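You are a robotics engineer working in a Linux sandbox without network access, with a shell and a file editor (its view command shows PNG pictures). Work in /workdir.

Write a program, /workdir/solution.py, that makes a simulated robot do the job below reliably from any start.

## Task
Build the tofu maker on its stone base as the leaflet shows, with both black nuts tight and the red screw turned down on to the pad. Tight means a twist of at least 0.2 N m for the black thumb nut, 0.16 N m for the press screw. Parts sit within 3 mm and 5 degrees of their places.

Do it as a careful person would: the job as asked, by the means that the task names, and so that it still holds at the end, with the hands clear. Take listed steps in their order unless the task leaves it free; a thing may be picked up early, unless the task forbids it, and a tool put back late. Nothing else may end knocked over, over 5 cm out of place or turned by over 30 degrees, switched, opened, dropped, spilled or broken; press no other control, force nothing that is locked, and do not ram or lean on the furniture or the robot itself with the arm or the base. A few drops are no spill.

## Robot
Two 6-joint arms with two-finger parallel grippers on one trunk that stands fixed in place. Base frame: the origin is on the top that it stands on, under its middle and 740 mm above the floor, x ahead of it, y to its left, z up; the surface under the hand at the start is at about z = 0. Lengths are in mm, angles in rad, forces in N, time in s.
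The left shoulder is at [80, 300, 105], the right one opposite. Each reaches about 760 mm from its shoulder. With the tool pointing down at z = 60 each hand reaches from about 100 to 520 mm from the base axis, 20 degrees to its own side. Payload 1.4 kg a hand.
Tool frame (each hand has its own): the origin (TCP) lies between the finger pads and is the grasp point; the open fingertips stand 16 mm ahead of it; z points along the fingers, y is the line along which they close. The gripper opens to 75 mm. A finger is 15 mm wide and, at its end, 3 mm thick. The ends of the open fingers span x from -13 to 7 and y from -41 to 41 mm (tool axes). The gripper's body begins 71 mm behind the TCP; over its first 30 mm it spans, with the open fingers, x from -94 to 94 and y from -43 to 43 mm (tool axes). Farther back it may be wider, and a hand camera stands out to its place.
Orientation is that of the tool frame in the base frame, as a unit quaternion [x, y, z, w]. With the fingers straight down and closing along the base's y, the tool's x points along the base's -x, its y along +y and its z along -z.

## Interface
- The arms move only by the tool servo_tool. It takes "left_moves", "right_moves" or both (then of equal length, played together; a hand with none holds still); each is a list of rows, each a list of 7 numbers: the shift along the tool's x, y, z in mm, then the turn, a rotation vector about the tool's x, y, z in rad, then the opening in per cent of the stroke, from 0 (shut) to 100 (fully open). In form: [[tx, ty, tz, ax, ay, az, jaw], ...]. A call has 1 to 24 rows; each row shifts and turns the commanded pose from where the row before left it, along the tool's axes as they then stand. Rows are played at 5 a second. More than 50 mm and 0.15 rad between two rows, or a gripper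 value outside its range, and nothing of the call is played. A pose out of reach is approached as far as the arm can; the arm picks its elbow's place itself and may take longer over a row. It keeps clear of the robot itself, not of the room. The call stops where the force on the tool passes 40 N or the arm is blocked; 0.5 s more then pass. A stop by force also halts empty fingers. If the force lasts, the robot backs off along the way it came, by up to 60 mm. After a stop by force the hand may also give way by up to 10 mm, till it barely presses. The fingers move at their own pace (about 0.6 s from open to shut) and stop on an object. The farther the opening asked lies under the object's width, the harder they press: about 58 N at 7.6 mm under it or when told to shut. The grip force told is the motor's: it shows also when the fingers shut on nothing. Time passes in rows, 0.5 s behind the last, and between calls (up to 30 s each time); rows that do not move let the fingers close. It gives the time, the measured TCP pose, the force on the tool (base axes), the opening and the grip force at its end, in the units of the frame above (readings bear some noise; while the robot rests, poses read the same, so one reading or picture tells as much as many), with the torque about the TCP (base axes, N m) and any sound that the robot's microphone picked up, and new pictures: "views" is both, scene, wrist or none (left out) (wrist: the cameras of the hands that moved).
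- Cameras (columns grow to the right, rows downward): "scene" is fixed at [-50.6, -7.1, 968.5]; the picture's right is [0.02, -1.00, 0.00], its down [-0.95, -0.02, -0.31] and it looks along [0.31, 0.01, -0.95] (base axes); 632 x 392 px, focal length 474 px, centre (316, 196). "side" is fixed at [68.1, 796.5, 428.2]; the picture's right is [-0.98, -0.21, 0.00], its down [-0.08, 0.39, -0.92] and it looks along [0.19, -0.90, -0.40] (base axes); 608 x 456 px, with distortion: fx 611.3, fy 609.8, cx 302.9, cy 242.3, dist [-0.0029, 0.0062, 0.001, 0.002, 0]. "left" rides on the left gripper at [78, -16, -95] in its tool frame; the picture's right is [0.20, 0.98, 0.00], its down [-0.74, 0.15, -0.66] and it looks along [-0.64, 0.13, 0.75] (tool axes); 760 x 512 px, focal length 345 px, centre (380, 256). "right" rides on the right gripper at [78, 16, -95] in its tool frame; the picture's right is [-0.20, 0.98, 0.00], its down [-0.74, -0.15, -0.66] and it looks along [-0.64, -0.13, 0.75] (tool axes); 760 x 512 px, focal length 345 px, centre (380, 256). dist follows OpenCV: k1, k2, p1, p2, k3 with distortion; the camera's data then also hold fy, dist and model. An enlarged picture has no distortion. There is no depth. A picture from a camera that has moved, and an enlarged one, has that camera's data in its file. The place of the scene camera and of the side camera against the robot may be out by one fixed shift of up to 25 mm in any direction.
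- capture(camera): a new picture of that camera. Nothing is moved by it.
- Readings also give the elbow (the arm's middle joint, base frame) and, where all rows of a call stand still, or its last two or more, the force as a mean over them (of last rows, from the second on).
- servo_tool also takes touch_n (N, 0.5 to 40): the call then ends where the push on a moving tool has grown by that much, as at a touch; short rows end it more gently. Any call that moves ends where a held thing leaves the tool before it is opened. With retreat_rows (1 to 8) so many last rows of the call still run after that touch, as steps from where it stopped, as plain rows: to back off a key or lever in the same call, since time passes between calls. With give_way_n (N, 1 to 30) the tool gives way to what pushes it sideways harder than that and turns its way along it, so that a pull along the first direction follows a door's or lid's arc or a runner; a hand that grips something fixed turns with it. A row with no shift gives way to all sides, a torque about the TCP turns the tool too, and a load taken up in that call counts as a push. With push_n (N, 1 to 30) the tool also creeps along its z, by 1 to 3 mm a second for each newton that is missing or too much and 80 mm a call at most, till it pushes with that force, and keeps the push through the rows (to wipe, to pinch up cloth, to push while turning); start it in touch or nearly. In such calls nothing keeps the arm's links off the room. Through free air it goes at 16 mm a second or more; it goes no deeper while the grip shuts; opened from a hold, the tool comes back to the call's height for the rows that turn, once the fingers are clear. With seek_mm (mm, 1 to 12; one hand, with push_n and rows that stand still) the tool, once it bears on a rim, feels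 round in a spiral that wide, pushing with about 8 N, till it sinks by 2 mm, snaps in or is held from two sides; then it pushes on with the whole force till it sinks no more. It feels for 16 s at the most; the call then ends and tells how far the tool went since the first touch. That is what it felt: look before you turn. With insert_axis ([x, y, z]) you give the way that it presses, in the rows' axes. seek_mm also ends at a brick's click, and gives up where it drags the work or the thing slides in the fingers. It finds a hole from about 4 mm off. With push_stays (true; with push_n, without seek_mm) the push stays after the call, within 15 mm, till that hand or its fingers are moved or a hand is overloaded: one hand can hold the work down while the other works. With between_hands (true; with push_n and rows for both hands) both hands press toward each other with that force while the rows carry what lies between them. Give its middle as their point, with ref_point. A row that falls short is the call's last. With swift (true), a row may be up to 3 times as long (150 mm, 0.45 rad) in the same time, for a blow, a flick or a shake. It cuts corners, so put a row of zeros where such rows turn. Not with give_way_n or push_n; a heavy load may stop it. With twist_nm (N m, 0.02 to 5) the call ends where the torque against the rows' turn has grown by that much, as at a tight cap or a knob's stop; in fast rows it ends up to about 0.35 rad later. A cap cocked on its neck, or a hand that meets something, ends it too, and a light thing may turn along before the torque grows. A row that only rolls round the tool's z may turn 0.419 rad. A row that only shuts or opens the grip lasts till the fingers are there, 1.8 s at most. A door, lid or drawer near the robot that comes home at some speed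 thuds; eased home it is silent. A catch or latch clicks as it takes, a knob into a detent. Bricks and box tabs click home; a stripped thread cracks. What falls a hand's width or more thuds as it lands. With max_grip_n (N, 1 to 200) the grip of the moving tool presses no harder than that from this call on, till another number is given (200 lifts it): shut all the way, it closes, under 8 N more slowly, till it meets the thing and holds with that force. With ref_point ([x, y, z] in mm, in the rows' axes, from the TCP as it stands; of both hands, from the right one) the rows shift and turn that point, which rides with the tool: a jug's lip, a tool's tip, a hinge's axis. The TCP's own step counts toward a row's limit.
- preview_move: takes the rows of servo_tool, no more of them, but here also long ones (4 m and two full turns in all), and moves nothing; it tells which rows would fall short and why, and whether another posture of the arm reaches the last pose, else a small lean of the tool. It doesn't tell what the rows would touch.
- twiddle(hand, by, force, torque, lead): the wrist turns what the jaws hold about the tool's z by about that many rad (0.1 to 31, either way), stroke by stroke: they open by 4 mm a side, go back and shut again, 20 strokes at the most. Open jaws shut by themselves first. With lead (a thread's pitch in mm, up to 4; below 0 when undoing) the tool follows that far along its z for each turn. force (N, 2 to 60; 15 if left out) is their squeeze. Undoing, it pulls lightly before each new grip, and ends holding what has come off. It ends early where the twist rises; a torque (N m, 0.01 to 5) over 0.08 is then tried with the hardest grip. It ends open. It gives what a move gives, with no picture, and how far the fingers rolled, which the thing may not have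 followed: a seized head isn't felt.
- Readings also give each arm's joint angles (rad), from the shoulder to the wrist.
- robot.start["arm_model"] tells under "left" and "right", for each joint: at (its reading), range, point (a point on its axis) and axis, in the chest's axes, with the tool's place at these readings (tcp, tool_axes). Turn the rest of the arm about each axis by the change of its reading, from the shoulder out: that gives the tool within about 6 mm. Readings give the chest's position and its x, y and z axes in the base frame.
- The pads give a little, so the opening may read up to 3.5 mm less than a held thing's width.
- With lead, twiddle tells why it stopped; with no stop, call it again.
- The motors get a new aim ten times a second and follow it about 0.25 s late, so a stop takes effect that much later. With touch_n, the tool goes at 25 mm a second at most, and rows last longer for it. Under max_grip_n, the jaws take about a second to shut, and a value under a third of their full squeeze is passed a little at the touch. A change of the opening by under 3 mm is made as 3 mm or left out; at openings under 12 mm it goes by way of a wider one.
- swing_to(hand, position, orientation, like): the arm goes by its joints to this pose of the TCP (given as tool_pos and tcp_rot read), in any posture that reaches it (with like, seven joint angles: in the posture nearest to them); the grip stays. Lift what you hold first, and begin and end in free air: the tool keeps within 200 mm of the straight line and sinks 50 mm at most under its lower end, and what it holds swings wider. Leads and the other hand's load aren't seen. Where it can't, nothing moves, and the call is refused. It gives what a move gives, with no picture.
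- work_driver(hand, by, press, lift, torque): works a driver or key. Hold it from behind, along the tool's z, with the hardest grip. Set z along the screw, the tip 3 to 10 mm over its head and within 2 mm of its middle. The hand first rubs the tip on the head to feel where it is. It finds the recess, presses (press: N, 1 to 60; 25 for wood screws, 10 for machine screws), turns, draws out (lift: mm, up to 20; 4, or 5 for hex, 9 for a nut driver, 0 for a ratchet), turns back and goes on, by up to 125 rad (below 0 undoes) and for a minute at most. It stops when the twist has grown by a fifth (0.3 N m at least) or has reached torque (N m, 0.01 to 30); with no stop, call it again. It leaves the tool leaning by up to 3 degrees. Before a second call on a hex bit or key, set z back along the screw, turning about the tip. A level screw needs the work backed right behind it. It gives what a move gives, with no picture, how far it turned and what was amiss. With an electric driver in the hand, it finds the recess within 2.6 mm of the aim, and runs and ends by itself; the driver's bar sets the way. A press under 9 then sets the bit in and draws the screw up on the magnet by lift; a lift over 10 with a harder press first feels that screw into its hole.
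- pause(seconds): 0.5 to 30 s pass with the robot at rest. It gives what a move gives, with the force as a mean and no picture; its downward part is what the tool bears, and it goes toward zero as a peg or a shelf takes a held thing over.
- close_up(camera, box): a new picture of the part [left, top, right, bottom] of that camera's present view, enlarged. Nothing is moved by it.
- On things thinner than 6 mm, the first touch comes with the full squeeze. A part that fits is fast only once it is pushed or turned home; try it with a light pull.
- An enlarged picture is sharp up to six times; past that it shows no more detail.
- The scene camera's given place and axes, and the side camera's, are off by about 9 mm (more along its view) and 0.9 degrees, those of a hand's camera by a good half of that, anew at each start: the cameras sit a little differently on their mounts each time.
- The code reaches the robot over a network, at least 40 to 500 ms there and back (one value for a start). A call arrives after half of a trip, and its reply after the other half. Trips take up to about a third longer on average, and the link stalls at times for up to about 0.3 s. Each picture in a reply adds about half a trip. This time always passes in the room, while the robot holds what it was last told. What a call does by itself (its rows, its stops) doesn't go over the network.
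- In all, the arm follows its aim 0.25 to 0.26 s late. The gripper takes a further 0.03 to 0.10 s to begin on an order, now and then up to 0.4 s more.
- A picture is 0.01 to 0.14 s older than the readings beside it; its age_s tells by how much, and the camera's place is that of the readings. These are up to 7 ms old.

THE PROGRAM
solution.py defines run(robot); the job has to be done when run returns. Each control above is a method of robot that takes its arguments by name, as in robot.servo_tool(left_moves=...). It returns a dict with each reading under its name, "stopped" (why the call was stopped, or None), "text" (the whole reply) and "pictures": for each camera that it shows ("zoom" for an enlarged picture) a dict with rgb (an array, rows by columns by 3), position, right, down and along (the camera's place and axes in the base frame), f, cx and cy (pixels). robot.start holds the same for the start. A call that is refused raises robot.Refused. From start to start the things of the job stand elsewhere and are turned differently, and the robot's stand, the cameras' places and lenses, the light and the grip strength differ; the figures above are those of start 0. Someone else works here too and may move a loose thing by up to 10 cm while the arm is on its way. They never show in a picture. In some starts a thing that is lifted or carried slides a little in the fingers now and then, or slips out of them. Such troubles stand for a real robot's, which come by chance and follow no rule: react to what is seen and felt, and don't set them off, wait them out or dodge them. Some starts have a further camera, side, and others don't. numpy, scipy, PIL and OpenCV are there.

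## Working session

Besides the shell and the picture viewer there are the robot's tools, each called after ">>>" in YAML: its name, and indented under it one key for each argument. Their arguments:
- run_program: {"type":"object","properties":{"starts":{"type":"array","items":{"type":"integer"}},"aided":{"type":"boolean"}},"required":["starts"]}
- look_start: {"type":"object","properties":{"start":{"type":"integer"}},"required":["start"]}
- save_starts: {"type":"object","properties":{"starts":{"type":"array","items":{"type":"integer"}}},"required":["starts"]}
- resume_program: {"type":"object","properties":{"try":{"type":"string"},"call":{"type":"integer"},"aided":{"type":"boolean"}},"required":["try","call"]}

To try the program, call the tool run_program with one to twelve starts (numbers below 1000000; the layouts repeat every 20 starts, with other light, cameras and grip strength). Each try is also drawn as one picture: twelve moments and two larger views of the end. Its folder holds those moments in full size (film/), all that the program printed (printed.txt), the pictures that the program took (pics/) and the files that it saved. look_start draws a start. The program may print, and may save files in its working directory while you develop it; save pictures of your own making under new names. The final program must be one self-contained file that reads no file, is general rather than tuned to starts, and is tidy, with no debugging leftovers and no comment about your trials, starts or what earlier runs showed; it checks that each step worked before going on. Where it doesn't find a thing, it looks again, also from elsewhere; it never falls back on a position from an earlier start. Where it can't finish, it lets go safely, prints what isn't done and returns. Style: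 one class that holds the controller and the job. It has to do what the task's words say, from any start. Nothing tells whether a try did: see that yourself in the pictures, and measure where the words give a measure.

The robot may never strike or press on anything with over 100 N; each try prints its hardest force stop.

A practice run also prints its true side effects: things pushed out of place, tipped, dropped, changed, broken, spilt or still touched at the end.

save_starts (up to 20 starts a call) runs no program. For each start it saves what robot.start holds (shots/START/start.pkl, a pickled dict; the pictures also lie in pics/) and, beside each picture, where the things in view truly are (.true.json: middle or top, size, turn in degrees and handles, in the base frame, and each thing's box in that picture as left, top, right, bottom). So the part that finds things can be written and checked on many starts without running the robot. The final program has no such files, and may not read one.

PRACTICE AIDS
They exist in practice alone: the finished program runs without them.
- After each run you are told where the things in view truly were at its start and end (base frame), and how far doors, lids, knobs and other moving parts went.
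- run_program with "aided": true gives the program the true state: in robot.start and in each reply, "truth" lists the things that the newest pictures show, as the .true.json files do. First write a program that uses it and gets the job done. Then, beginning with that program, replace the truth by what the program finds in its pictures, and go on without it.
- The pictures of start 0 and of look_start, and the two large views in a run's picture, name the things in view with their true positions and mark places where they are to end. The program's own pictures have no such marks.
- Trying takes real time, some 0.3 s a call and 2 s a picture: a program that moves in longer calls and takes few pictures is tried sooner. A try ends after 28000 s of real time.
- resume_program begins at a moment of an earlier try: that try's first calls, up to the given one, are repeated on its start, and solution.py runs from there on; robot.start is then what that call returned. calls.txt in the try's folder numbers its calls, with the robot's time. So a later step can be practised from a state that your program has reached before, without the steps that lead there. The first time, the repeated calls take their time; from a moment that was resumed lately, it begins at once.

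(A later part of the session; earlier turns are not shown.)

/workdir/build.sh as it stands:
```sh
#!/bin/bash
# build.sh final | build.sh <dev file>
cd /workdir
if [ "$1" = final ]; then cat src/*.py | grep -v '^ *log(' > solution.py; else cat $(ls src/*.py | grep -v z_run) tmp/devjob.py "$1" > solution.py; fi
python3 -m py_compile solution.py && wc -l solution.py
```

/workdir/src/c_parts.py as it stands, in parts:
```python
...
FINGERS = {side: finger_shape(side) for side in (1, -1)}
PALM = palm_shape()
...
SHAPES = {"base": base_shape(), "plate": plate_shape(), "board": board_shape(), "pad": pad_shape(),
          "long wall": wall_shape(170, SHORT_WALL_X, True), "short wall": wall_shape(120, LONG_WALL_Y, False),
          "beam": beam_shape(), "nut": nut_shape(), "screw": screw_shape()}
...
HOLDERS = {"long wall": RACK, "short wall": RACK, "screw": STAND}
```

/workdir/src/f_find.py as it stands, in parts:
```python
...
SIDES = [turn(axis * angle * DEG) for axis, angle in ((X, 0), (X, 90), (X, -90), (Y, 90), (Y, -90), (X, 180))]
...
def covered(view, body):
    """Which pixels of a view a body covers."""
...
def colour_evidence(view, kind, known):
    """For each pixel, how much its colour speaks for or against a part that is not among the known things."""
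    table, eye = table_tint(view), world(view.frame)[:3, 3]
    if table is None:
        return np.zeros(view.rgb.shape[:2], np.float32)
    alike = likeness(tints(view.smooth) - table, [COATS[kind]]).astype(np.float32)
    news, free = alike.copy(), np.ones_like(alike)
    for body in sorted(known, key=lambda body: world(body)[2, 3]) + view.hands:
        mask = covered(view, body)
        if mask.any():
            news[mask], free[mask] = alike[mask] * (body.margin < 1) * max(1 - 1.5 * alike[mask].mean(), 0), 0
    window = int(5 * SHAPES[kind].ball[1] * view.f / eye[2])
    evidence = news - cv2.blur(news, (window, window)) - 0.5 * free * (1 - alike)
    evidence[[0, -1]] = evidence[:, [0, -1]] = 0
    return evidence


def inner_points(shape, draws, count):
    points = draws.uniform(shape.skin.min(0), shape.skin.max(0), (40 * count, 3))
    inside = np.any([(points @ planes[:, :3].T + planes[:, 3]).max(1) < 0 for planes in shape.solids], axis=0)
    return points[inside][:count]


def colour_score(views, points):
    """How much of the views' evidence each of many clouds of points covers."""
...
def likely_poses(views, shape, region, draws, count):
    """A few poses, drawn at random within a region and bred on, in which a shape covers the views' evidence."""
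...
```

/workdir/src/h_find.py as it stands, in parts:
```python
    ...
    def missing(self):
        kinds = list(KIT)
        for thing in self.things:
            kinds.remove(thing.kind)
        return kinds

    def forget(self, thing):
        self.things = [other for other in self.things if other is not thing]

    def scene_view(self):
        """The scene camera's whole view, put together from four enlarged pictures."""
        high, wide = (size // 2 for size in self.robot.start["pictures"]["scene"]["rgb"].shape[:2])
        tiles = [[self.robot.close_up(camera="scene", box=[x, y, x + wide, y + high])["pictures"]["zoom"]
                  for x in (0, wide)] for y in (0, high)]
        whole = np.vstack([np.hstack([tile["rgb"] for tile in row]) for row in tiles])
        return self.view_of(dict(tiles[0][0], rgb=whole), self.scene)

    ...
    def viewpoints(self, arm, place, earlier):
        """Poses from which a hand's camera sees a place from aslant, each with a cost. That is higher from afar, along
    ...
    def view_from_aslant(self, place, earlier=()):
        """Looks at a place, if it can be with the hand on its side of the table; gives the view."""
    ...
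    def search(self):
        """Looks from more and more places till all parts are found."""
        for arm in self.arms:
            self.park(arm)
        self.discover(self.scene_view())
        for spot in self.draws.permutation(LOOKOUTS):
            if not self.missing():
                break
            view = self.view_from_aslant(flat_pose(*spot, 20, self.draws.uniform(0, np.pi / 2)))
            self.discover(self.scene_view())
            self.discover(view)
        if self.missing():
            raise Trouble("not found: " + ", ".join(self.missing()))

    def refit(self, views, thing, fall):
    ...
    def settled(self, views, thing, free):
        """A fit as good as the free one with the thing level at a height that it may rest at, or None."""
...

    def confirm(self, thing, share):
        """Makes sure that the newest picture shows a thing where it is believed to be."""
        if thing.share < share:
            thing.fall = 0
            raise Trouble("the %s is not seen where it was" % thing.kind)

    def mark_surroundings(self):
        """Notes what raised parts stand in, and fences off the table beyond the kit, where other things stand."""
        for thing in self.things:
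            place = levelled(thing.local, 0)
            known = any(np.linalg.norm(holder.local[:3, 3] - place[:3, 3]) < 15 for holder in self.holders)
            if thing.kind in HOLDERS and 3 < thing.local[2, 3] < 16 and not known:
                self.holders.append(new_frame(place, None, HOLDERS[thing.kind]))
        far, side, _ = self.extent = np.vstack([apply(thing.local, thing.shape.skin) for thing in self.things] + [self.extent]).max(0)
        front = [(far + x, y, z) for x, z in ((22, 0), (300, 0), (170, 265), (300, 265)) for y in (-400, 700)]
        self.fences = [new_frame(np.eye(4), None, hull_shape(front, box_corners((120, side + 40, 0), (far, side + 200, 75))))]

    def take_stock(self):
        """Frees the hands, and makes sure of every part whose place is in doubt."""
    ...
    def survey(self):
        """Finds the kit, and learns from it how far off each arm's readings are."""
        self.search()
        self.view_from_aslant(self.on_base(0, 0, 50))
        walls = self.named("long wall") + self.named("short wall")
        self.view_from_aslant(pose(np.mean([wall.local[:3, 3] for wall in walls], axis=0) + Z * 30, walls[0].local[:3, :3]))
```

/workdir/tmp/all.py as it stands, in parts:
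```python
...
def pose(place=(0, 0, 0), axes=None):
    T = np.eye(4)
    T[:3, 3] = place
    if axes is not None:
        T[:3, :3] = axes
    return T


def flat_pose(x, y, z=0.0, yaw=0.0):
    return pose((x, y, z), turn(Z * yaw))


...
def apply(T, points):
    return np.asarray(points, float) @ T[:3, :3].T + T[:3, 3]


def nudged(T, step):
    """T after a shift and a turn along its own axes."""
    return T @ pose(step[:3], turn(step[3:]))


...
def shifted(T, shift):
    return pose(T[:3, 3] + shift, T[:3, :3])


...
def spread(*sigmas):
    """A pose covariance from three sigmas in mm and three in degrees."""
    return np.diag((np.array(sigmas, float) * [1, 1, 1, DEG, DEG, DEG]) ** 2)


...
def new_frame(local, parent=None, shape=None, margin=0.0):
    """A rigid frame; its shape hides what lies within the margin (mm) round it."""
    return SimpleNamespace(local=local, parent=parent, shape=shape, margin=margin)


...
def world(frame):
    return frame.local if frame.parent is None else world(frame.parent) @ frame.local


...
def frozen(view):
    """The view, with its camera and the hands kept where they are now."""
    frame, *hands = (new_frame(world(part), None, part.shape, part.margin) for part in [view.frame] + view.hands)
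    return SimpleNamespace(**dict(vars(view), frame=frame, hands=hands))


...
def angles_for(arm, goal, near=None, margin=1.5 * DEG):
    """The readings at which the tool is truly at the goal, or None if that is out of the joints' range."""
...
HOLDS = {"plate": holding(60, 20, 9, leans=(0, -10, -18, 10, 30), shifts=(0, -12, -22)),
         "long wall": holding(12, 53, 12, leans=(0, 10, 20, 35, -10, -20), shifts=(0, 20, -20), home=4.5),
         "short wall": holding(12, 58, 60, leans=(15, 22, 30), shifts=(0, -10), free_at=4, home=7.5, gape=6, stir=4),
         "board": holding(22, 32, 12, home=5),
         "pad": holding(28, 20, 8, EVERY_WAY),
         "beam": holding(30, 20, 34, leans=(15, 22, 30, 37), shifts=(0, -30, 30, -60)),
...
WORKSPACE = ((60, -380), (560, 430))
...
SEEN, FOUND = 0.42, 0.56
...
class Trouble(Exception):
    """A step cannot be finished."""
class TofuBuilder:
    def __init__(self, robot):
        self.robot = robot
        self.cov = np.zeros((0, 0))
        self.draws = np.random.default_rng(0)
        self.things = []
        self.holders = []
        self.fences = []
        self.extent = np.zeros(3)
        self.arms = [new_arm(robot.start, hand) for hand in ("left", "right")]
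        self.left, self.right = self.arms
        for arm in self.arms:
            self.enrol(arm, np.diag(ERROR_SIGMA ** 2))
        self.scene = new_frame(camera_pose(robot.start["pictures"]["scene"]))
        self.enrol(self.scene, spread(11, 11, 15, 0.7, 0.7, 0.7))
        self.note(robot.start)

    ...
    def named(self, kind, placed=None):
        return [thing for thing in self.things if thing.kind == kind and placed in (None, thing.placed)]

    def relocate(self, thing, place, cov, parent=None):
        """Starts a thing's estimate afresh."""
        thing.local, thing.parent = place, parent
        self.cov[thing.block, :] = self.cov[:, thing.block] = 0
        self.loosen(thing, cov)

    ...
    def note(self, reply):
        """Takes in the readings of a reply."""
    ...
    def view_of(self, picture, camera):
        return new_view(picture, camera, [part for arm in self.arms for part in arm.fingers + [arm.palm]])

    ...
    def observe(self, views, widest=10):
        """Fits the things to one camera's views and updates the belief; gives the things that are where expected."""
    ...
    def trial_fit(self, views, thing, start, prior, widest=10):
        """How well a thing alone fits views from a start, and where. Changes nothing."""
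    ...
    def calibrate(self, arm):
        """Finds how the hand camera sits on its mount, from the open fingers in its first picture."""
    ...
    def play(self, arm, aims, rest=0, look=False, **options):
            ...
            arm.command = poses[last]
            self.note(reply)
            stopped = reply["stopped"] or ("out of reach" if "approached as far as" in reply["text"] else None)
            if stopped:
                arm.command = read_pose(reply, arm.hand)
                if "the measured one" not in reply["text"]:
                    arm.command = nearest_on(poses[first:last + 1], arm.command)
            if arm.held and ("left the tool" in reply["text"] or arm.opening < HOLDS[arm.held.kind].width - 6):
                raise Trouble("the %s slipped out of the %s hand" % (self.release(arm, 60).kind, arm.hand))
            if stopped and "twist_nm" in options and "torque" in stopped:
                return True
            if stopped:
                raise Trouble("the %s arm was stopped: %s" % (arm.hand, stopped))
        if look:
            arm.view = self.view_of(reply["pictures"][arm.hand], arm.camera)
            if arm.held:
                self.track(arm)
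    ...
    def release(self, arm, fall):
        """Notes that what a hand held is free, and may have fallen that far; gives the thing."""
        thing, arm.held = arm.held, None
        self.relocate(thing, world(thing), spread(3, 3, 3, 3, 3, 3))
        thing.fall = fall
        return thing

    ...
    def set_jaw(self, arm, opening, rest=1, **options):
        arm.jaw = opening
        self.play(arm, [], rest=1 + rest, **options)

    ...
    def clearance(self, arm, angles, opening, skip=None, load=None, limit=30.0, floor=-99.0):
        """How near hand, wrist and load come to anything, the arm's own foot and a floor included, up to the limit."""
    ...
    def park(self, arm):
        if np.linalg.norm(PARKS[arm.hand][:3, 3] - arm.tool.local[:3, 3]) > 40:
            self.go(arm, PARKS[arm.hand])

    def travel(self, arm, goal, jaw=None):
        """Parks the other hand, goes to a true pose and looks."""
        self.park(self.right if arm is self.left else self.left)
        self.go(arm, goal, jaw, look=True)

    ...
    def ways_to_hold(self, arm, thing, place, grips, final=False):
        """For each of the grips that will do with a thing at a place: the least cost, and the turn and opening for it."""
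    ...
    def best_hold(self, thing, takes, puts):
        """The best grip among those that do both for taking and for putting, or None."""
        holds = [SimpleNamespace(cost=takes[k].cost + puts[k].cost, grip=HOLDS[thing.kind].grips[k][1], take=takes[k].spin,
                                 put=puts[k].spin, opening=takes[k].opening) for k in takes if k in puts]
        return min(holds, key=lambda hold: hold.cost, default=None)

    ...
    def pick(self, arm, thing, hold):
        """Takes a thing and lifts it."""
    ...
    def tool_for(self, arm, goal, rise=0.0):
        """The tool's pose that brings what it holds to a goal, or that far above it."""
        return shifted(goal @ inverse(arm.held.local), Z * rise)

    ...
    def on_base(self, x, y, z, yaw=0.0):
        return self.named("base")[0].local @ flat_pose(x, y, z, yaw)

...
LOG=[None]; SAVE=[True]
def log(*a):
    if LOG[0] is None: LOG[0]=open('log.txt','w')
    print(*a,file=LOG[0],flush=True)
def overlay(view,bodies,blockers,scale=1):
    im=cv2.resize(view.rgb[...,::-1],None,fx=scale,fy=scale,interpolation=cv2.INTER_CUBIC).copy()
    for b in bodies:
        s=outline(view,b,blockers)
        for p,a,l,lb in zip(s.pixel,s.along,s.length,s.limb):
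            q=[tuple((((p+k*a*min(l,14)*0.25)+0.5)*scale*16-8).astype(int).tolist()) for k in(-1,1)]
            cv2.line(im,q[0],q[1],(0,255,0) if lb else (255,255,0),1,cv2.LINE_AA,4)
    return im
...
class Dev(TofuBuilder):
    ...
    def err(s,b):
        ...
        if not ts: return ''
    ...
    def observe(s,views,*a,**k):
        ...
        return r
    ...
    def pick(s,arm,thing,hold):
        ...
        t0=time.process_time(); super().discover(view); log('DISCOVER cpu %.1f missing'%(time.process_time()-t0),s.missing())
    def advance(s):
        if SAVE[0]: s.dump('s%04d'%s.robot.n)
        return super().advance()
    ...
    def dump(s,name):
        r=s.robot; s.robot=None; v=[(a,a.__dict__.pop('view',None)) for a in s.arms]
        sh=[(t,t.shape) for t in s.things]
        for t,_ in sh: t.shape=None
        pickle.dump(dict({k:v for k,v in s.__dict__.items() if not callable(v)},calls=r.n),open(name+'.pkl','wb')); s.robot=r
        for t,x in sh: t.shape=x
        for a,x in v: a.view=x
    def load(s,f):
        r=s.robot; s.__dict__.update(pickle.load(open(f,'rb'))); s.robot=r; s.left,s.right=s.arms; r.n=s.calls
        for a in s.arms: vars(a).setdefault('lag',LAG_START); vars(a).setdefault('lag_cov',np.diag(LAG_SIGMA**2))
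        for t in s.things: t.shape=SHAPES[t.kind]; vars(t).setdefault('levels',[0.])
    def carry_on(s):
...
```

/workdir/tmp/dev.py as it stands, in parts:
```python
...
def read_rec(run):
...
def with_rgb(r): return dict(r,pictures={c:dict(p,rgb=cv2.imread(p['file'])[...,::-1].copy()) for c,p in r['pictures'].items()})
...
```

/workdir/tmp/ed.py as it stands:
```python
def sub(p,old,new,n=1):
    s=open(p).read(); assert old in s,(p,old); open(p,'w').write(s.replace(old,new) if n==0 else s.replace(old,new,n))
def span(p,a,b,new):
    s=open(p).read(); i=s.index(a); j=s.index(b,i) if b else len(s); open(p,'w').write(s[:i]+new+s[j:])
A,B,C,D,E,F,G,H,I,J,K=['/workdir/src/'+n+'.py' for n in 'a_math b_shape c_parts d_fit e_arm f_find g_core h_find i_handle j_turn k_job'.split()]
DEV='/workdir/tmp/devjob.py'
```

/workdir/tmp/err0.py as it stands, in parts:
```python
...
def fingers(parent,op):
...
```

View /workdir/tmp/m.png

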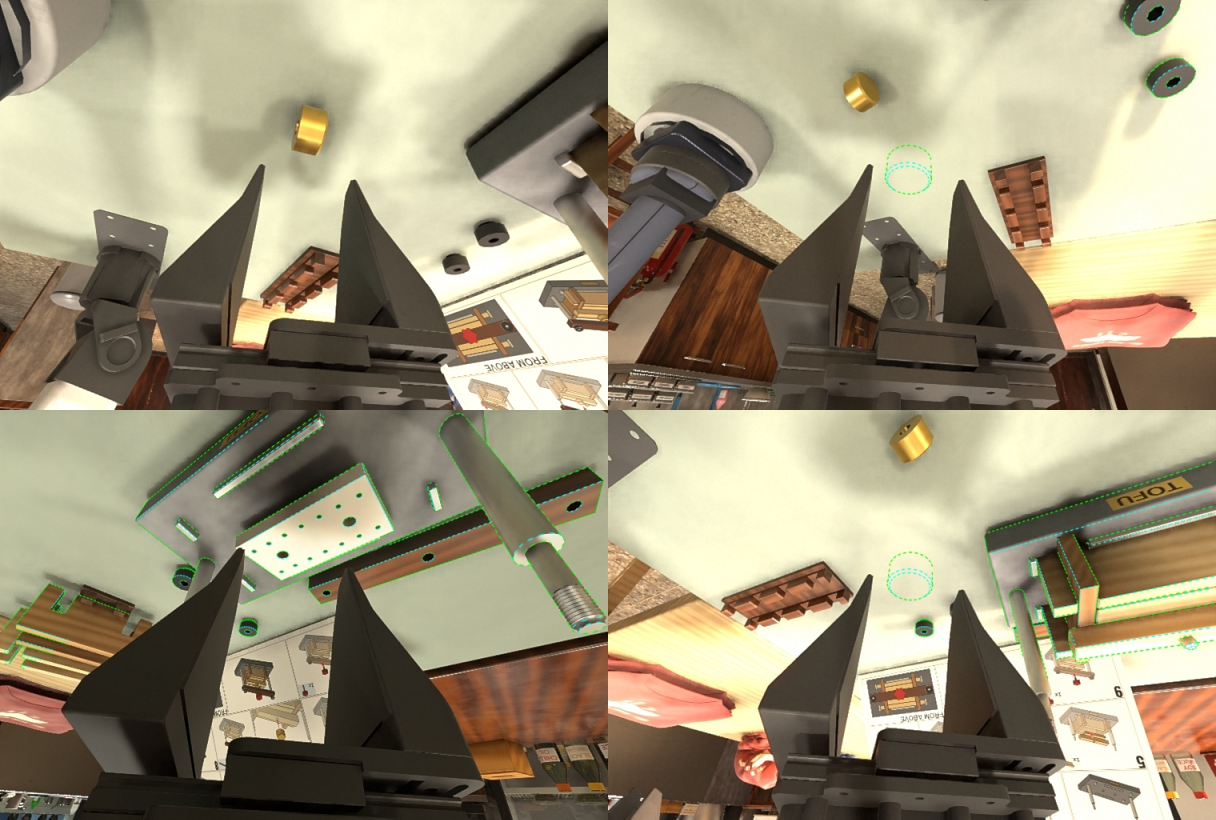

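```bash
cd /workdir/tmp && cat > e2.py <<'EOF'
from ed import *
sub(F,'''    for body in sorted(known, key=lambda body: world(body)[2, 3]) + view.hands:
        mask = covered(view, body)
        if mask.any():
            news[mask], free[mask] = alike[mask] * (body.margin < 1) * max(1 - 1.5 * alike[mask].mean(), 0), 0
''','''    for body in sorted(known, key=lambda body: world(body)[2, 3]):
        mask = covered(view, body)
        if mask.any():
            news[mask], free[mask] = alike[mask] * max(1 - 1.5 * alike[mask].mean(), 0), 0
    for mask in map(partial(covered, view), view.hands):
        news[mask] = free[mask] = 0
''')
sub(H,'''        self.things = [other for other in self.things if other is not thing]
''','''        self.things = [other for other in self.things if other is not thing]
        self.lost.append(thing)
''')
sub(G,"        self.holders = []\n","        self.lost = []\n        self.holders = []\n")
sub(H,"    def confirm(self",'''    def hunt(self, views, thing, sharp):
        """Fits of a part, however it lies, to the colours in views and to the edges in the sharp ones; the best first."""
        def tried(start):
            trial = self.trial_fit(sharp, thing, start, spread(3, 3, 3, 6, 6, 6), 8)
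            trial.colour = colour_score(views, apply(trial.place, inner)[None])[0]
            trial.merit = np.sqrt(trial.amount * max(trial.colour, 0)) * (trial.share - 0.3)
            log("   hunt", trial.place[:3, 3], trial.place[:3, 2], "%.2f %.0f %.0f" % (trial.share, trial.amount, trial.colour))
            return trial

        inner, over = inner_points(thing.shape, self.draws, 200), pose(2 * thing.shape.ball[0], SIDES[-1])
        starts = likely_poses(views, thing.shape, WORKSPACE, self.draws, 12)
        trials = sorted(map(tried, starts), key=lambda trial: -trial.merit)
        trials += [tried(trial.place @ over) for trial in trials[:3]]
        return sorted(trials, key=lambda trial: -trial.merit)

    def marked(self, view, kind):
        """A view kept as it is now, with its evidence for a part of a kind."""
        view = frozen(view)
        view.evidence = colour_evidence(view, kind, self.things)
        return view

    def follow_lead(self, scene, thing, spot):
        """Looks at a spot from three sides for a lost part; gives its fit, or None."""
        views, best = [], None
        while len(views) < 3:
            views.append(self.marked(self.view_from_aslant(pose(spot), views), thing.kind))
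            best = next(iter(self.hunt([scene] + views, thing, views)), None)
            log("LEAD", len(views), best and (best.place[:3, 3], best.place[:3, 2], round(best.share, 2)))
            if best is None or best.share < 0.35:
                return None
            spot = apply(best.place, thing.shape.ball[0])
        return (self.settled(views, thing, best) or best) if best.share > FOUND - 0.04 else None

    def recover(self, thing):
        """Finds a part that fell or was moved."""
        for arm in self.arms:
            self.park(arm)
        scene, spots = self.marked(self.scene_view(), thing.kind), []
        for spot in [apply(trial.place, thing.shape.ball[0]) for trial in self.hunt([scene], thing, [scene])]:
            if len(spots) < 2 and all(np.linalg.norm(spot - other) > 60 for other in spots):
                spots.append(spot)
        for spot in spots + [np.minimum(thing.local[:3, 3], (np.inf, np.inf, 40))]:
            best = self.follow_lead(scene, thing, spot)
            if best:
                self.relocate(thing, best.place, spread(2, 2, 1, 1, 1, 2))
                thing.fall, thing.misses, thing.checked, thing.placed = None, 0, True, False
                self.lost = [other for other in self.lost if other is not thing]
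                self.things.append(thing)
                return
        raise Trouble("the %s is not found" % thing.kind)

    def confirm(self''')
sub(DEV,"        for t in s.things: t.shape=SHAPES[t.kind]; vars(t).setdefault('levels',[0.])","        vars(s).setdefault('lost',[])\n        for t in s.things+s.lost: t.shape=SHAPES[t.kind]; vars(t).setdefault('levels',[0.])")
sub(DEV,"sh=[(t,t.shape) for t in s.things]","sh=[(t,t.shape) for t in s.things+s.lost]")
sub(DEV,"    def advance(s):",'''    def follow_lead(s,scene,thing,spot):
        s._views=[]; r=super().follow_lead(scene,thing,spot)
        if SAVE[0]:
            lite=lambda v:dict(rgb=v.rgb,f=v.f,centre=v.centre,cam=world(v.frame),hands=[world(h) for h in v.hands])
            pickle.dump(dict(kind=thing.kind,views=[lite(v) for v in [scene]+s._views],things=[(t.kind,t.local) for t in s.things],truth=s.robot.truth,last=thing.local,found=r and r.place),open('h%04d.pkl'%s.robot.n,'wb'))
            if r:
                b=new_frame(r.place,None,thing.shape); cv2.imwrite('h%04d.jpg'%s.robot.n,np.hstack([overlay(v,[b],s.things+[b]) for v in s._views]))
        if r: h=thing.local; thing.local=r.place; log('FOUND',thing.kind,r.place[:3,3],'z axis',r.place[:3,2].round(2).tolist(),'%.2f'%r.share,s.err(thing)); thing.local=h
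        del s._views
        return r
    def marked(s,view,kind):
        v=super().marked(view,kind); getattr(s,'_views',[]).append(v); return v
    def advance(s):''')
EOF
python3 e2.py && cat > drop1.py <<'EOF'
def run(robot):
    s=Dev(robot); rng=np.random.default_rng(int(abs(robot.start['left_tool_pos'][0]*10+robot.start['right_tool_pos'][2]*1000)))
    try:
        for arm in s.arms: s.calibrate(arm)
        s.survey(); s.take_stock()
        kinds=['long wall','short wall','nut','pad','screw',rng.choice(['plate','board','beam','nut'])]
        rng.shuffle(kinds); used=[]
        for kind in kinds:
            try:
                thing=[t for t in s.named(kind) if not any(t is u for u in used)][int(rng.integers(2))-1]; used.append(thing)
                every=range(len(HOLDS[kind].grips))
                for arm in s.arms[::1 if thing.local[1,3]>-100 else -1]:
                    t=s.ways_to_hold(arm,thing,thing.local,every); hold=s.best_hold(thing,t,t)
                    if hold: break
                else: continue
                s.pick(arm,thing,hold)
                for _ in range(200):
                    where=rng.choice(3,p=[0.55,0.3,0.15])
                    if where==0: goal=flat_pose(rng.uniform(180,400),rng.uniform(-170,0),rng.uniform(50,150),rng.uniform(0,6.3))
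                    elif where==1: goal=s.on_base(rng.uniform(-70,70),rng.uniform(-50,50),rng.uniform(70,150),rng.uniform(0,6.3))
                    else: goal=shifted(thing.origin,rng.uniform((-25,-25,70),(25,25,110)))
                    goal=nudged(goal,np.r_[0,0,0,rng.normal(size=3)*0.2])
                    a=angles_for(arm,s.tool_for(arm,goal))
                    if a is not None and s.clearance(arm,a,arm.opening+20,None,thing)>10: break
                s.travel(arm,s.tool_for(arm,goal))
                s.release(arm,60); s.set_jaw(arm,min(75,arm.opening+20),rest=4); s.forget(thing)
                log('DROP',kind,where,thing.local[:3,3])
                s.recover(thing)
                print(kind,where,'ok',s.err(thing))
                s.dump('d%04d'%s.robot.n)
                s.take_stock()
            except Trouble as e:
                print(kind,e); log('TROUBLE',e)
                if any(a.held for a in s.arms): break
                s.lost=[]
    except Exception as e: traceback.print_exc(file=LOG[0]); print('CRASH',s.robot.n,repr(e))
EOF
cd .. && python3 - <<'EOF'
import sys; sys.path.insert(0,'tmp')
from ed import *
sub(H,'''        if self.missing():
            self.search()
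        self.mark_surroundings()''','''        while self.lost:
            self.recover(self.lost[0])
        self.mark_surroundings()''')
sub(G,'''                raise Trouble("the %s slipped out of the %s hand" % (self.release(arm, 60).kind, arm.hand))''',
'''                self.forget(self.release(arm, 0))
                raise Trouble("the %s slipped out of the %s hand" % (self.lost[-1].kind, arm.hand))''')
sub(H,"if thing.kind in HOLDERS and 3 < thing.local[2, 3] < 16 and not known:","if thing.kind in HOLDERS and 3 < thing.local[2, 3] < 16 and thing.local[2, 2] > 0.99 and not known:")
sub(G,"shifts=(0, 20, -20), home=4.5)","shifts=(0, 20, -20), home=3)")
EOF
./build.sh tmp/drop1.py; cat > tmp/t1.py <<'EOF'
from dev import *
SAVE[0]=False; LOG[0]=sys.stdout
rec=read_rec('032_start138')
s=Dev.__new__(Dev); s.robot=SimpleNamespace(n=0,truth=None); s.load('/workdir/runs/032_start138/s0299.pkl')
pad=s.named('pad')[0]; s.forget(pad); views=[]
for n in (302,305):
    s.note(rec[n][2]); arm=s.left
    v=s.view_of(with_rgb(rec[n][2])['pictures']['left'],arm.camera); TofuBuilder.observe(s,[v])
    t=time.time(); views.append(s.marked(v,'pad')); print(time.time()-t)
    t=time.time(); r=s.hunt(views,pad,views); print('best',r[0].place[:3,3],time.time()-t)
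t=time.time(); o=[o for arm in s.arms for o in s.viewpoints(arm,pose((200,0,10)),views)]; print(len(o),time.time()-t)
EOF
cd tmp; OMP_NUM_THREADS=1 python3 t1.py
```

```text
2325 solution.pyTraceback (most recent call last):
  File "/workdir/tmp/t1.py", line 9, in <module>
    t=time.time(); views.append(s.marked(v,'pad')); print(time.time()-t)
                                ~~~~~~~~^^^^^^^^^
  File "/workdir/tmp/all.py", line 2268, in marked
    v=super().marked(view,kind); getattr(s,'_views',[]).append(v); return v
  File "/workdir/tmp/all.py", line 1638, in marked
    view.evidence = colour_evidence(view, kind, self.things)
                    ~~~~~~~~~~~~~~~^^^^^^^^^^^^^^^^^^^^^^^^^
  File "/workdir/tmp/all.py", line 1031, in colour_evidence
    for mask in map(partial(covered, view), view.hands):
                ~~~^^^^^^^^^^^^^^^^^^^^^^^^^^^^^^^^^^^^
  File "/workdir/tmp/all.py", line 1012, in covered
    for skin in body.shape.skins:
                ^^^^^^^^^^^^^^^^
AttributeError: 'types.SimpleNamespace' object has no attribute 'skins'. Did you mean: 'skin'?
```

```bash
cd /workdir/tmp && python3 - <<'EOF'
from ed import *
sub(DEV,"        vars(s).setdefault('lost',[])\n","        vars(s).setdefault('lost',[])\n        for a in s.arms: a.palm.shape=PALM; a.fingers[0].shape,a.fingers[1].shape=FINGERS[1],FINGERS[-1]\n")
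EOF
OMP_NUM_THREADS=1 python3 t1.py; cd ..; ./build.sh tmp/drop1.py
```

```text
0.12651896476745605
   hunt [160.5 -17.5   1.6] [0.3 0.2 0.9] 0.34 14 10
   hunt [167.8 -13.5  -1.1] [ 0.  -0.3  0.9] 0.24 11 20
   hunt [162.3 -14.7  17.2] [ 0.4 -0.2 -0.9] 0.25 11 17
   hunt [158.1 -16.6  11.7] [ 1.   0.2 -0. ] 0.72 32 23
   hunt [164.  -13.2  10.9] [ 0.9 -0.3  0.4] 0.16 5 18
   hunt [161.1 -14.1  17.2] [0.9 0.1 0.5] 0.21 7 20
   hunt [164.1 -14.7  15.9] [-0.2 -0.2 -1. ] 0.38 16 9
   hunt [167.9 -14.9   9.8] [-0.5  0.1  0.9] 0.27 12 21
   hunt [174.3 -14.4  13.4] [-0.6 -0.4  0.7] 0.20 9 11
   hunt [157.3 -16.   14.6] [1.  0.2 0. ] 0.67 30 21
   hunt [163.1 -19.8  -0.1] [0.1 0.5 0.9] 0.28 12 16
   hunt [158.3 -16.6   7.2] [0.5 0.6 0.6] 0.29 10 12
   hunt [173.1 -13.7  11.7] [-1.  -0.2 -0. ] 0.71 24 24
   hunt [172.7 -13.5  13.1] [-1.  -0.2 -0. ] 0.70 24 22
   hunt [161.3 -18.5   0.1] [0.3 0.3 0.9] 0.37 16 17
best [158.1 -16.6  11.7] 0.6649675369262695
0.08282685279846191
   hunt [160.5 -18.2   2.8] [0.3 0.3 0.9] 0.35 29 24
   hunt [164.2 -14.1  16.6] [-0.3 -0.3 -0.9] 0.36 32 22
   hunt [174.4 -10.8  18.1] [-0.9 -0.3 -0.3] 0.41 37 25
   hunt [159.8 -17.4   6.4] [0.5 0.3 0.8] 0.33 27 25
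   hunt [163.1 -11.5   4.7] [ 0.1 -0.5  0.9] 0.29 23 17
   hunt [172.4 -12.9  13.8] [-1.  -0.2 -0. ] 0.61 48 23
   hunt [160.3 -19.    5.6] [0.5 0.4 0.8] 0.34 28 22
   hunt [174.7 -13.   20. ] [-0.9 -0.1 -0.4] 0.30 26 24
   hunt [164.3 -13.9  16. ] [-0.  -0.3 -0.9] 0.35 31 23
   hunt [169.3 -15.2   8.5] [-0.6  0.1  0.8] 0.42 33 19
   hunt [157.6 -16.   13.2] [1.  0.2 0. ] 0.69 55 26
   hunt [167.1 -13.6  18.4] [-0.5 -0.2 -0.9] 0.27 24 25
   hunt [172.4 -13.   13.8] [-1.  -0.2 -0. ] 0.61 48 22
   hunt [157.6 -16.   13.3] [ 1.   0.2 -0. ] 0.68 55 26
   hunt [157.6 -16.   13.1] [1.  0.2 0. ] 0.68 55 26
best [157.6 -16.   13.2] 1.2652621269226074
4719 0.09493184089660645
2326 solution.py
```

>>> run_program:
  starts: [0,1,2,3,4,6,9,10]
  aided: true

```text
start 0: the program ran to its end; ended at 392 s after 154 calls; force stops 0; side effects: none; picture: runs/033_start0/film.png
truly, at the start (base frame, mm): tofu maker base middle [345.0, 143.0, 88.0], turned -88.0 degrees; drain plate middle [265.0, -114.0, 6.0], turned -78.0 degrees; long mould wall middle [397.0, -263.0, 40.0], turned -8.0 degrees; short mould wall middle [409.0, -176.0, 40.0], turned -8.0 degrees; long mould wall middle [391.0, -306.0, 40.0], turned -8.0 degrees; short mould wall middle [403.0, -219.0, 40.0], turned -8.0 degrees; pressing board middle [181.0, 194.0, 20.0], turned -127.0 degrees; pressure pad middle [187.0, -120.0, 8.0], turned -113.0 degrees; cross beam middle [461.0, 176.0, 10.0], turned -91.0 degrees; black thumb nut middle [340.0, -32.0, 8.0], turned -119.0 degrees; black thumb nut middle [424.0, -75.0, 8.0], turned -83.0 degrees; press screw middle [293.0, 334.0, 41.0], turned -129.0 degrees; drying rack middle [400.0, -241.0, 10.0], turned -8.0 degrees; screw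 stand middle [293.0, 334.0, 16.0], turned -129.0 degrees; green leaf glass middle [305.0, 460.0, 38.0], turned -90.0 degrees; amber tea flask middle [210.0, 460.0, 33.0], turned -90.0 degrees
truly, at the end (base frame, mm): tofu maker base middle [345.0, 143.0, 88.0], turned -88.0 degrees; drain plate middle [265.0, -115.0, 6.0], turned -78.0 degrees; long mould wall middle [397.0, -263.0, 40.0], turned -8.0 degrees; short mould wall middle [364.0, -115.0, 6.0], turned -8.0 degrees; long mould wall middle [312.0, -75.0, 18.0], turned -68.0 degrees; short mould wall middle [403.0, -219.0, 40.0], turned -8.0 degrees; pressing board middle [181.0, 194.0, 20.0], turned -127.0 degrees; pressure pad middle [255.0, -147.0, 20.0], turned 42.0 degrees; cross beam middle [461.0, 176.0, 10.0], turned -91.0 degrees; black thumb nut middle [223.0, -12.0, 12.0], turned -29.0 degrees; black thumb nut middle [199.0, 18.0, 8.0], turned 92.0 degrees; press screw middle [268.0, 82.0, 28.0], turned -47.0 degrees; drying rack middle [400.0, -241.0, 10.0], turned -8.0 degrees; tofu maker leaflet middle [608.0, -24.0, 133.0], turned -86.0 degrees; screw stand middle [291.0, 335.0, 16.0], turned -130.0 degrees
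short wall the short wall is not found
nut the nut is not found
screw 0 ok (1 -0 8 tilt105)
pad 0 ok (1 0 -0)
long wall the long wall is not found
nut the nut is not found

start 1: the program ran to its end; ended at 431 s after 167 calls; force stops 0; side effects: none; picture: runs/033_start1/film.png
truly, at the start (base frame, mm): tofu maker base middle [331.0, 126.0, 88.0], turned -90.0 degrees; drain plate middle [260.0, -80.0, 6.0], turned -102.0 degrees; long mould wall middle [324.0, -277.0, 40.0], turned -2.0 degrees; short mould wall middle [327.0, -189.0, 40.0], turned -2.0 degrees; long mould wall middle [323.0, -321.0, 40.0], turned -2.0 degrees; short mould wall middle [325.0, -233.0, 40.0], turned -2.0 degrees; pressing board middle [185.0, 210.0, 20.0], turned -74.0 degrees; pressure pad middle [181.0, -17.0, 8.0], turned -82.0 degrees; cross beam middle [449.0, 133.0, 10.0], turned -89.0 degrees; black thumb nut middle [405.0, -52.0, 8.0], turned -109.0 degrees; black thumb nut middle [456.0, -91.0, 8.0], turned -97.0 degrees; press screw middle [365.0, 339.0, 41.0], turned -98.0 degrees; screw stand middle [365.0, 339.0, 16.0], turned -98.0 degrees; drying rack middle [325.0, -255.0, 10.0], turned -2.0 degrees; green leaf glass middle [305.0, 460.0, 38.0], turned -90.0 degrees; amber tea flask middle [210.0, 460.0, 33.0], turned -90.0 degrees
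truly, at the end (base frame, mm): tofu maker base middle [331.0, 126.0, 88.0], turned -90.0 degrees; drain plate middle [258.0, -79.0, 6.0], turned -97.0 degrees; long mould wall middle [324.0, -269.0, 41.0], turned -1.0 degrees; short mould wall middle [367.0, -109.0, 6.0], turned 4.0 degrees; long mould wall middle [332.0, -302.0, 34.0], turned -2.0 degrees; short mould wall middle [325.0, -233.0, 40.0], turned -1.0 degrees; pressing board middle [185.0, 210.0, 20.0], turned -74.0 degrees; pressure pad middle [312.0, -33.0, 8.0], turned -86.0 degrees; cross beam middle [449.0, 133.0, 10.0], turned -89.0 degrees; black thumb nut middle [434.0, -59.0, 12.0], turned 153.0 degrees; black thumb nut middle [216.0, -21.0, 11.0], turned -138.0 degrees; press screw middle [257.0, -46.0, 47.0], turned -140.0 degrees; green leaf glass middle [305.0, 460.0, 38.0], turned -90.0 degrees; screw stand middle [363.0, 339.0, 16.0], turned -98.0 degrees; amber tea flask middle [210.0, 460.0, 33.0], turned -90.0 degrees; drying rack middle [325.0, -255.0, 10.0], turned -1.0 degrees
nut the nut is not found
screw the screw is not found
long wall the long wall is not found
pad 0 ok (0 -1 -0 tilt180)
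short wall 0 ok (1 -0 -0 tilt90)
nut 2 ok (1 -1 6 tilt47)

start 2: the program ran to its end; ended at 390 s after 146 calls; force stops 0; side effects: none; picture: runs/033_start2/film.png
truly, at the start (base frame, mm): tofu maker base middle [334.0, 134.0, 88.0], turned -97.0 degrees; drain plate middle [248.0, -87.0, 6.0], turned -92.0 degrees; long mould wall middle [237.0, -268.0, 40.0], turned -7.0 degrees; short mould wall middle [249.0, -181.0, 40.0], turned -7.0 degrees; long mould wall middle [232.0, -311.0, 40.0], turned -7.0 degrees; short mould wall middle [243.0, -224.0, 40.0], turned -7.0 degrees; pressing board middle [161.0, 127.0, 20.0], turned -105.0 degrees; pressure pad middle [147.0, -17.0, 8.0], turned -107.0 degrees; cross beam middle [447.0, 130.0, 10.0], turned -90.0 degrees; black thumb nut middle [425.0, -68.0, 8.0], turned -66.0 degrees; black thumb nut middle [312.0, -48.0, 8.0], turned -81.0 degrees; press screw middle [354.0, 335.0, 41.0], turned -100.0 degrees; screw stand middle [354.0, 335.0, 16.0], turned -100.0 degrees; drying rack middle [240.0, -246.0, 10.0], turned -7.0 degrees; green leaf glass middle [305.0, 460.0, 38.0], turned -90.0 degrees; amber tea flask middle [210.0, 460.0, 33.0], turned -90.0 degrees
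truly, at the end (base frame, mm): tofu maker base middle [334.0, 134.0, 88.0], turned -97.0 degrees; drain plate middle [251.0, -85.0, 6.0], turned -92.0 degrees; long mould wall middle [237.0, -268.0, 40.0], turned -7.0 degrees; short mould wall middle [238.0, 169.0, 6.0], turned 84.0 degrees; long mould wall middle [309.0, -62.0, 21.0], turned -36.0 degrees; short mould wall middle [243.0, -224.0, 40.0], turned -7.0 degrees; pressing board middle [161.0, 127.0, 20.0], turned -105.0 degrees; pressure pad middle [195.0, -73.0, 8.0], turned 16.0 degrees; cross beam middle [447.0, 130.0, 10.0], turned -90.0 degrees; black thumb nut middle [366.0, 174.0, 40.0], turned -69.0 degrees; black thumb nut middle [314.0, -46.0, 9.0], turned -79.0 degrees; press screw middle [300.0, 368.0, 20.0], turned -1.0 degrees; tofu maker leaflet middle [597.0, -67.0, 133.0], turned -89.0 degrees; green leaf glass middle [305.0, 460.0, 38.0], turned -90.0 degrees; screw stand middle [352.0, 335.0, 16.0], turned -100.0 degrees; amber tea flask middle [210.0, 460.0, 33.0], turned -90.0 degrees
nut 1 ok (1 -1 -0)
pad 0 ok (0 -1 0)
long wall the long wall is not found
short wall the short wall is not found
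nut the nut is not seen where it was
screw 2 ok (-0 -0 10 tilt90)
screw the nut is not found

start 3: the program ran to its end; ended at 429 s after 160 calls; force stops 0; side effects: none; picture: runs/033_start3/film.png
truly, at the start (base frame, mm): tofu maker base middle [333.0, 131.0, 88.0], turned -97.0 degrees; drain plate middle [301.0, -75.0, 6.0], turned -85.0 degrees; long mould wall middle [254.0, -268.0, 40.0], turned -15.0 degrees; short mould wall middle [277.0, -183.0, 40.0], turned -15.0 degrees; long mould wall middle [242.0, -310.0, 40.0], turned -15.0 degrees; short mould wall middle [265.0, -226.0, 40.0], turned -15.0 degrees; pressing board middle [178.0, 110.0, 20.0], turned -113.0 degrees; pressure pad middle [210.0, -69.0, 8.0], turned -61.0 degrees; cross beam middle [457.0, 112.0, 10.0], turned -94.0 degrees; black thumb nut middle [437.0, -67.0, 8.0], turned -83.0 degrees; black thumb nut middle [374.0, -72.0, 8.0], turned -103.0 degrees; press screw middle [292.0, 353.0, 41.0], turned -67.0 degrees; screw stand middle [292.0, 353.0, 16.0], turned -67.0 degrees; drying rack middle [259.0, -247.0, 10.0], turned -15.0 degrees; green leaf glass middle [305.0, 460.0, 38.0], turned -90.0 degrees; amber tea flask middle [210.0, 460.0, 33.0], turned -90.0 degrees
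truly, at the end (base frame, mm): tofu maker base middle [333.0, 131.0, 88.0], turned -97.0 degrees; drain plate middle [352.0, 139.0, 47.0], turned -67.0 degrees; long mould wall middle [255.0, -283.0, 50.0], turned -5.0 degrees; short mould wall middle [277.0, -183.0, 40.0], turned -15.0 degrees; long mould wall middle [242.0, -311.0, 40.0], turned -15.0 degrees; short mould wall middle [298.0, -223.0, 41.0], turned -16.0 degrees; pressing board middle [172.0, 108.0, 20.0], turned -109.0 degrees; pressure pad middle [252.0, 165.0, 14.0], turned -34.0 degrees; cross beam middle [457.0, 112.0, 10.0], turned -94.0 degrees; black thumb nut middle [323.0, 237.0, 44.0], turned -78.0 degrees; black thumb nut middle [374.0, -72.0, 8.0], turned -103.0 degrees; press screw middle [220.0, 97.0, 20.0], turned 112.0 degrees; drying rack middle [259.0, -247.0, 10.0], turned -15.0 degrees; screw stand middle [291.0, 352.0, 16.0], turned -67.0 degrees; green leaf glass middle [305.0, 460.0, 38.0], turned -90.0 degrees; amber tea flask middle [210.0, 460.0, 33.0], turned -90.0 degrees
nut the nut is not found
plate 1 ok (3 1 -0 tilt1)
pad 1 ok (3 2 4 tilt83)
long wall the left arm was stopped: out of reach
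screw 1 ok (4 2 0 tilt90)
short wall the short wall is not found

start 4: the program ran to its end; ended at 457 s after 140 calls; force stops 0; side effects: none; picture: runs/033_start4/film.png
truly, at the start (base frame, mm): tofu maker base middle [341.0, 132.0, 88.0], turned -89.0 degrees; drain plate middle [271.0, -80.0, 6.0], turned -90.0 degrees; long mould wall middle [234.0, -258.0, 40.0], turned 0.0 degrees; short mould wall middle [234.0, -170.0, 40.0], turned 0.0 degrees; long mould wall middle [234.0, -302.0, 40.0], turned 0.0 degrees; short mould wall middle [234.0, -214.0, 40.0], turned 0.0 degrees; pressing board middle [169.0, 125.0, 20.0], turned -80.0 degrees; pressure pad middle [180.0, -81.0, 8.0], turned -117.0 degrees; cross beam middle [447.0, 130.0, 10.0], turned -90.0 degrees; black thumb nut middle [427.0, -30.0, 8.0], turned -98.0 degrees; black thumb nut middle [422.0, -100.0, 8.0], turned -70.0 degrees; press screw middle [176.0, 264.0, 41.0], turned -110.0 degrees; green leaf glass middle [305.0, 460.0, 38.0], turned -90.0 degrees; drying rack middle [234.0, -236.0, 10.0], turned 0.0 degrees; screw stand middle [176.0, 264.0, 16.0], turned -110.0 degrees; amber tea flask middle [210.0, 460.0, 33.0], turned -90.0 degrees
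truly, at the end (base frame, mm): tofu maker base middle [341.0, 132.0, 88.0], turned -89.0 degrees; drain plate middle [271.0, -80.0, 6.0], turned -89.0 degrees; long mould wall middle [234.0, -258.0, 40.0], turned 0.0 degrees; short mould wall middle [250.0, -43.0, 18.0], turned 125.0 degrees; long mould wall middle [225.0, -352.0, 6.0], turned -5.0 degrees; short mould wall middle [234.0, -214.0, 40.0], turned -2.0 degrees; pressing board middle [169.0, 127.0, 20.0], turned -80.0 degrees; pressure pad middle [176.0, -85.0, 8.0], turned -117.0 degrees; cross beam middle [169.0, -32.0, 17.0], turned -50.0 degrees; black thumb nut middle [427.0, -30.0, 8.0], turned -98.0 degrees; black thumb nut middle [302.0, -188.0, 12.0], turned -38.0 degrees; press screw middle [349.0, 182.0, 46.0], turned -177.0 degrees; drying rack middle [234.0, -236.0, 10.0], turned 0.0 degrees; green leaf glass middle [305.0, 460.0, 38.0], turned -90.0 degrees; amber tea flask middle [210.0, 460.0, 33.0], turned -90.0 degrees; screw stand middle [175.0, 265.0, 16.0], turned -110.0 degrees
beam the beam is not found
pad the pad is not seen where it was
screw the screw is not found
short wall the short wall is not found
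long wall the long wall is not found
nut the nut is not found

start 6: the program ran to its end; ended at 416 s after 139 calls; force stops 0; side effects: none; picture: runs/033_start6/film.png
truly, at the start (base frame, mm): tofu maker base middle [339.0, 141.0, 88.0], turned -94.0 degrees; drain plate middle [293.0, -84.0, 6.0], turned -87.0 degrees; long mould wall middle [243.0, -269.0, 40.0], turned -13.0 degrees; short mould wall middle [262.0, -183.0, 40.0], turned -13.0 degrees; long mould wall middle [233.0, -312.0, 40.0], turned -13.0 degrees; short mould wall middle [253.0, -226.0, 40.0], turned -13.0 degrees; pressing board middle [191.0, 89.0, 20.0], turned -114.0 degrees; pressure pad middle [172.0, -58.0, 8.0], turned -62.0 degrees; cross beam middle [460.0, 119.0, 10.0], turned -88.0 degrees; black thumb nut middle [377.0, -52.0, 8.0], turned -106.0 degrees; black thumb nut middle [430.0, -124.0, 8.0], turned -107.0 degrees; press screw middle [176.0, 263.0, 41.0], turned -60.0 degrees; drying rack middle [248.0, -247.0, 10.0], turned -13.0 degrees; green leaf glass middle [305.0, 460.0, 38.0], turned -90.0 degrees; screw stand middle [176.0, 263.0, 16.0], turned -60.0 degrees; amber tea flask middle [210.0, 460.0, 33.0], turned -90.0 degrees
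truly, at the end (base frame, mm): tofu maker base middle [339.0, 141.0, 88.0], turned -94.0 degrees; drain plate middle [293.0, -84.0, 6.0], turned -87.0 degrees; long mould wall middle [243.0, -269.0, 40.0], turned -13.0 degrees; short mould wall middle [217.0, -34.0, 6.0], turned 66.0 degrees; long mould wall middle [315.0, -135.0, 21.0], turned 23.0 degrees; short mould wall middle [253.0, -226.0, 40.0], turned -13.0 degrees; pressing board middle [326.0, 165.0, 61.0], turned -76.0 degrees; pressure pad middle [157.0, -66.0, 14.0], turned -101.0 degrees; cross beam middle [460.0, 119.0, 10.0], turned -88.0 degrees; black thumb nut middle [297.0, 5.0, 8.0], turned -97.0 degrees; black thumb nut middle [430.0, -124.0, 8.0], turned -107.0 degrees; press screw middle [176.0, 263.0, 41.0], turned -60.0 degrees; screw stand middle [176.0, 263.0, 16.0], turned -60.0 degrees; drying rack middle [248.0, -247.0, 10.0], turned -13.0 degrees; green leaf glass middle [305.0, 460.0, 38.0], turned -90.0 degrees; amber tea flask middle [210.0, 460.0, 33.0], turned -90.0 degrees
screw the screw is not seen where it was
pad 2 ok (2 0 4 tilt83)
short wall the short wall is not found
long wall the long wall is not found
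nut the nut is not found
board the board is not found

start 9: the program ran to its end; ended at 304 s after 106 calls; force stops 0; side effects: none; picture: runs/033_start9/film.png
truly, at the start (base frame, mm): tofu maker base middle [338.0, 152.0, 88.0], turned -92.0 degrees; drain plate middle [282.0, -81.0, 6.0], turned -93.0 degrees; long mould wall middle [239.0, -274.0, 40.0], turned -2.0 degrees; short mould wall middle [242.0, -186.0, 40.0], turned -2.0 degrees; long mould wall middle [237.0, -318.0, 40.0], turned -2.0 degrees; short mould wall middle [241.0, -230.0, 40.0], turned -2.0 degrees; pressing board middle [181.0, 135.0, 20.0], turned -115.0 degrees; pressure pad middle [214.0, -44.0, 8.0], turned -57.0 degrees; cross beam middle [450.0, 112.0, 10.0], turned -91.0 degrees; black thumb nut middle [420.0, -72.0, 8.0], turned -83.0 degrees; black thumb nut middle [359.0, -55.0, 8.0], turned -69.0 degrees; press screw middle [292.0, 348.0, 41.0], turned -118.0 degrees; screw stand middle [292.0, 348.0, 16.0], turned -118.0 degrees; drying rack middle [240.0, -252.0, 10.0], turned -2.0 degrees; green leaf glass middle [305.0, 460.0, 38.0], turned -90.0 degrees; amber tea flask middle [210.0, 460.0, 33.0], turned -90.0 degrees
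truly, at the end (base frame, mm): tofu maker base middle [338.0, 152.0, 88.0], turned -92.0 degrees; drain plate middle [283.0, -80.0, 6.0], turned -95.0 degrees; long mould wall middle [239.0, -274.0, 40.0], turned -2.0 degrees; short mould wall middle [242.0, -194.0, 40.0], turned -3.0 degrees; long mould wall middle [261.0, -55.0, 18.0], turned -13.0 degrees; short mould wall middle [241.0, -230.0, 40.0], turned -2.0 degrees; pressing board middle [181.0, 135.0, 20.0], turned -115.0 degrees; pressure pad middle [221.0, -149.0, 8.0], turned 36.0 degrees; cross beam middle [450.0, 112.0, 10.0], turned -91.0 degrees; black thumb nut middle [420.0, -72.0, 8.0], turned -83.0 degrees; black thumb nut middle [315.0, 0.0, 8.0], turned 47.0 degrees; press screw middle [295.0, -159.0, 38.0], turned 60.0 degrees; drying rack middle [240.0, -252.0, 10.0], turned -3.0 degrees; tofu maker leaflet middle [600.0, -55.0, 133.0], turned -96.0 degrees; screw stand middle [290.0, 348.0, 16.0], turned -118.0 degrees
pad 0 ok (65 -82 17 tilt180)
screw the screw is not found
short wall the short wall is not seen where it was
nut the nut is not found
long wall the long wall is not found
plate the plate is not seen where it was

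start 10: the program ran to its end; ended at 392 s after 142 calls; force stops 0; side effects: none; picture: runs/033_start10/film.png
truly, at the start (base frame, mm): tofu maker base middle [349.0, 130.0, 88.0], turned -90.0 degrees; drain plate middle [224.0, -18.0, 6.0], turned -90.0 degrees; long mould wall middle [316.0, -269.0, 40.0], turned 5.0 degrees; short mould wall middle [307.0, -182.0, 40.0], turned 5.0 degrees; long mould wall middle [320.0, -313.0, 40.0], turned 5.0 degrees; short mould wall middle [311.0, -226.0, 40.0], turned 5.0 degrees; pressing board middle [216.0, 187.0, 20.0], turned -84.0 degrees; pressure pad middle [160.0, -8.0, 8.0], turned -70.0 degrees; cross beam middle [447.0, 130.0, 10.0], turned -90.0 degrees; black thumb nut middle [439.0, -38.0, 8.0], turned -86.0 degrees; black thumb nut middle [293.0, -69.0, 8.0], turned -81.0 degrees; press screw middle [329.0, 346.0, 41.0], turned -76.0 degrees; screw stand middle [329.0, 346.0, 16.0], turned -76.0 degrees; drying rack middle [313.0, -248.0, 10.0], turned 5.0 degrees; green leaf glass middle [305.0, 460.0, 38.0], turned -90.0 degrees; tofu maker leaflet middle [600.0, -58.0, 133.0], turned -86.0 degrees
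truly, at the end (base frame, mm): tofu maker base middle [349.0, 130.0, 88.0], turned -90.0 degrees; drain plate middle [352.0, 99.0, 47.0], turned -28.0 degrees; long mould wall middle [422.0, -132.0, 6.0], turned 111.0 degrees; short mould wall middle [310.0, -189.0, 40.0], turned 5.0 degrees; long mould wall middle [320.0, -313.0, 40.0], turned 5.0 degrees; short mould wall middle [311.0, -226.0, 40.0], turned 5.0 degrees; pressing board middle [216.0, 187.0, 20.0], turned -84.0 degrees; pressure pad middle [148.0, -70.0, 14.0], turned 117.0 degrees; cross beam middle [447.0, 130.0, 10.0], turned -90.0 degrees; black thumb nut middle [439.0, -38.0, 8.0], turned -86.0 degrees; black thumb nut middle [293.0, -69.0, 8.0], turned -81.0 degrees; press screw middle [181.0, -133.0, 20.0], turned 87.0 degrees; drying rack middle [313.0, -248.0, 10.0], turned 5.0 degrees; screw stand middle [328.0, 346.0, 16.0], turned -76.0 degrees; green leaf glass middle [305.0, 460.0, 38.0], turned -90.0 degrees; amber tea flask middle [210.0, 460.0, 33.0], turned -90.0 degrees
long wall no hand can get a view of a place
nut the fingers do not get down round the nut
pad 2 ok (1 1 3 tilt90)
screw 0 ok (1 1 9 tilt90)
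short wall the short wall is not seen where it was
plate the plate is not found
```

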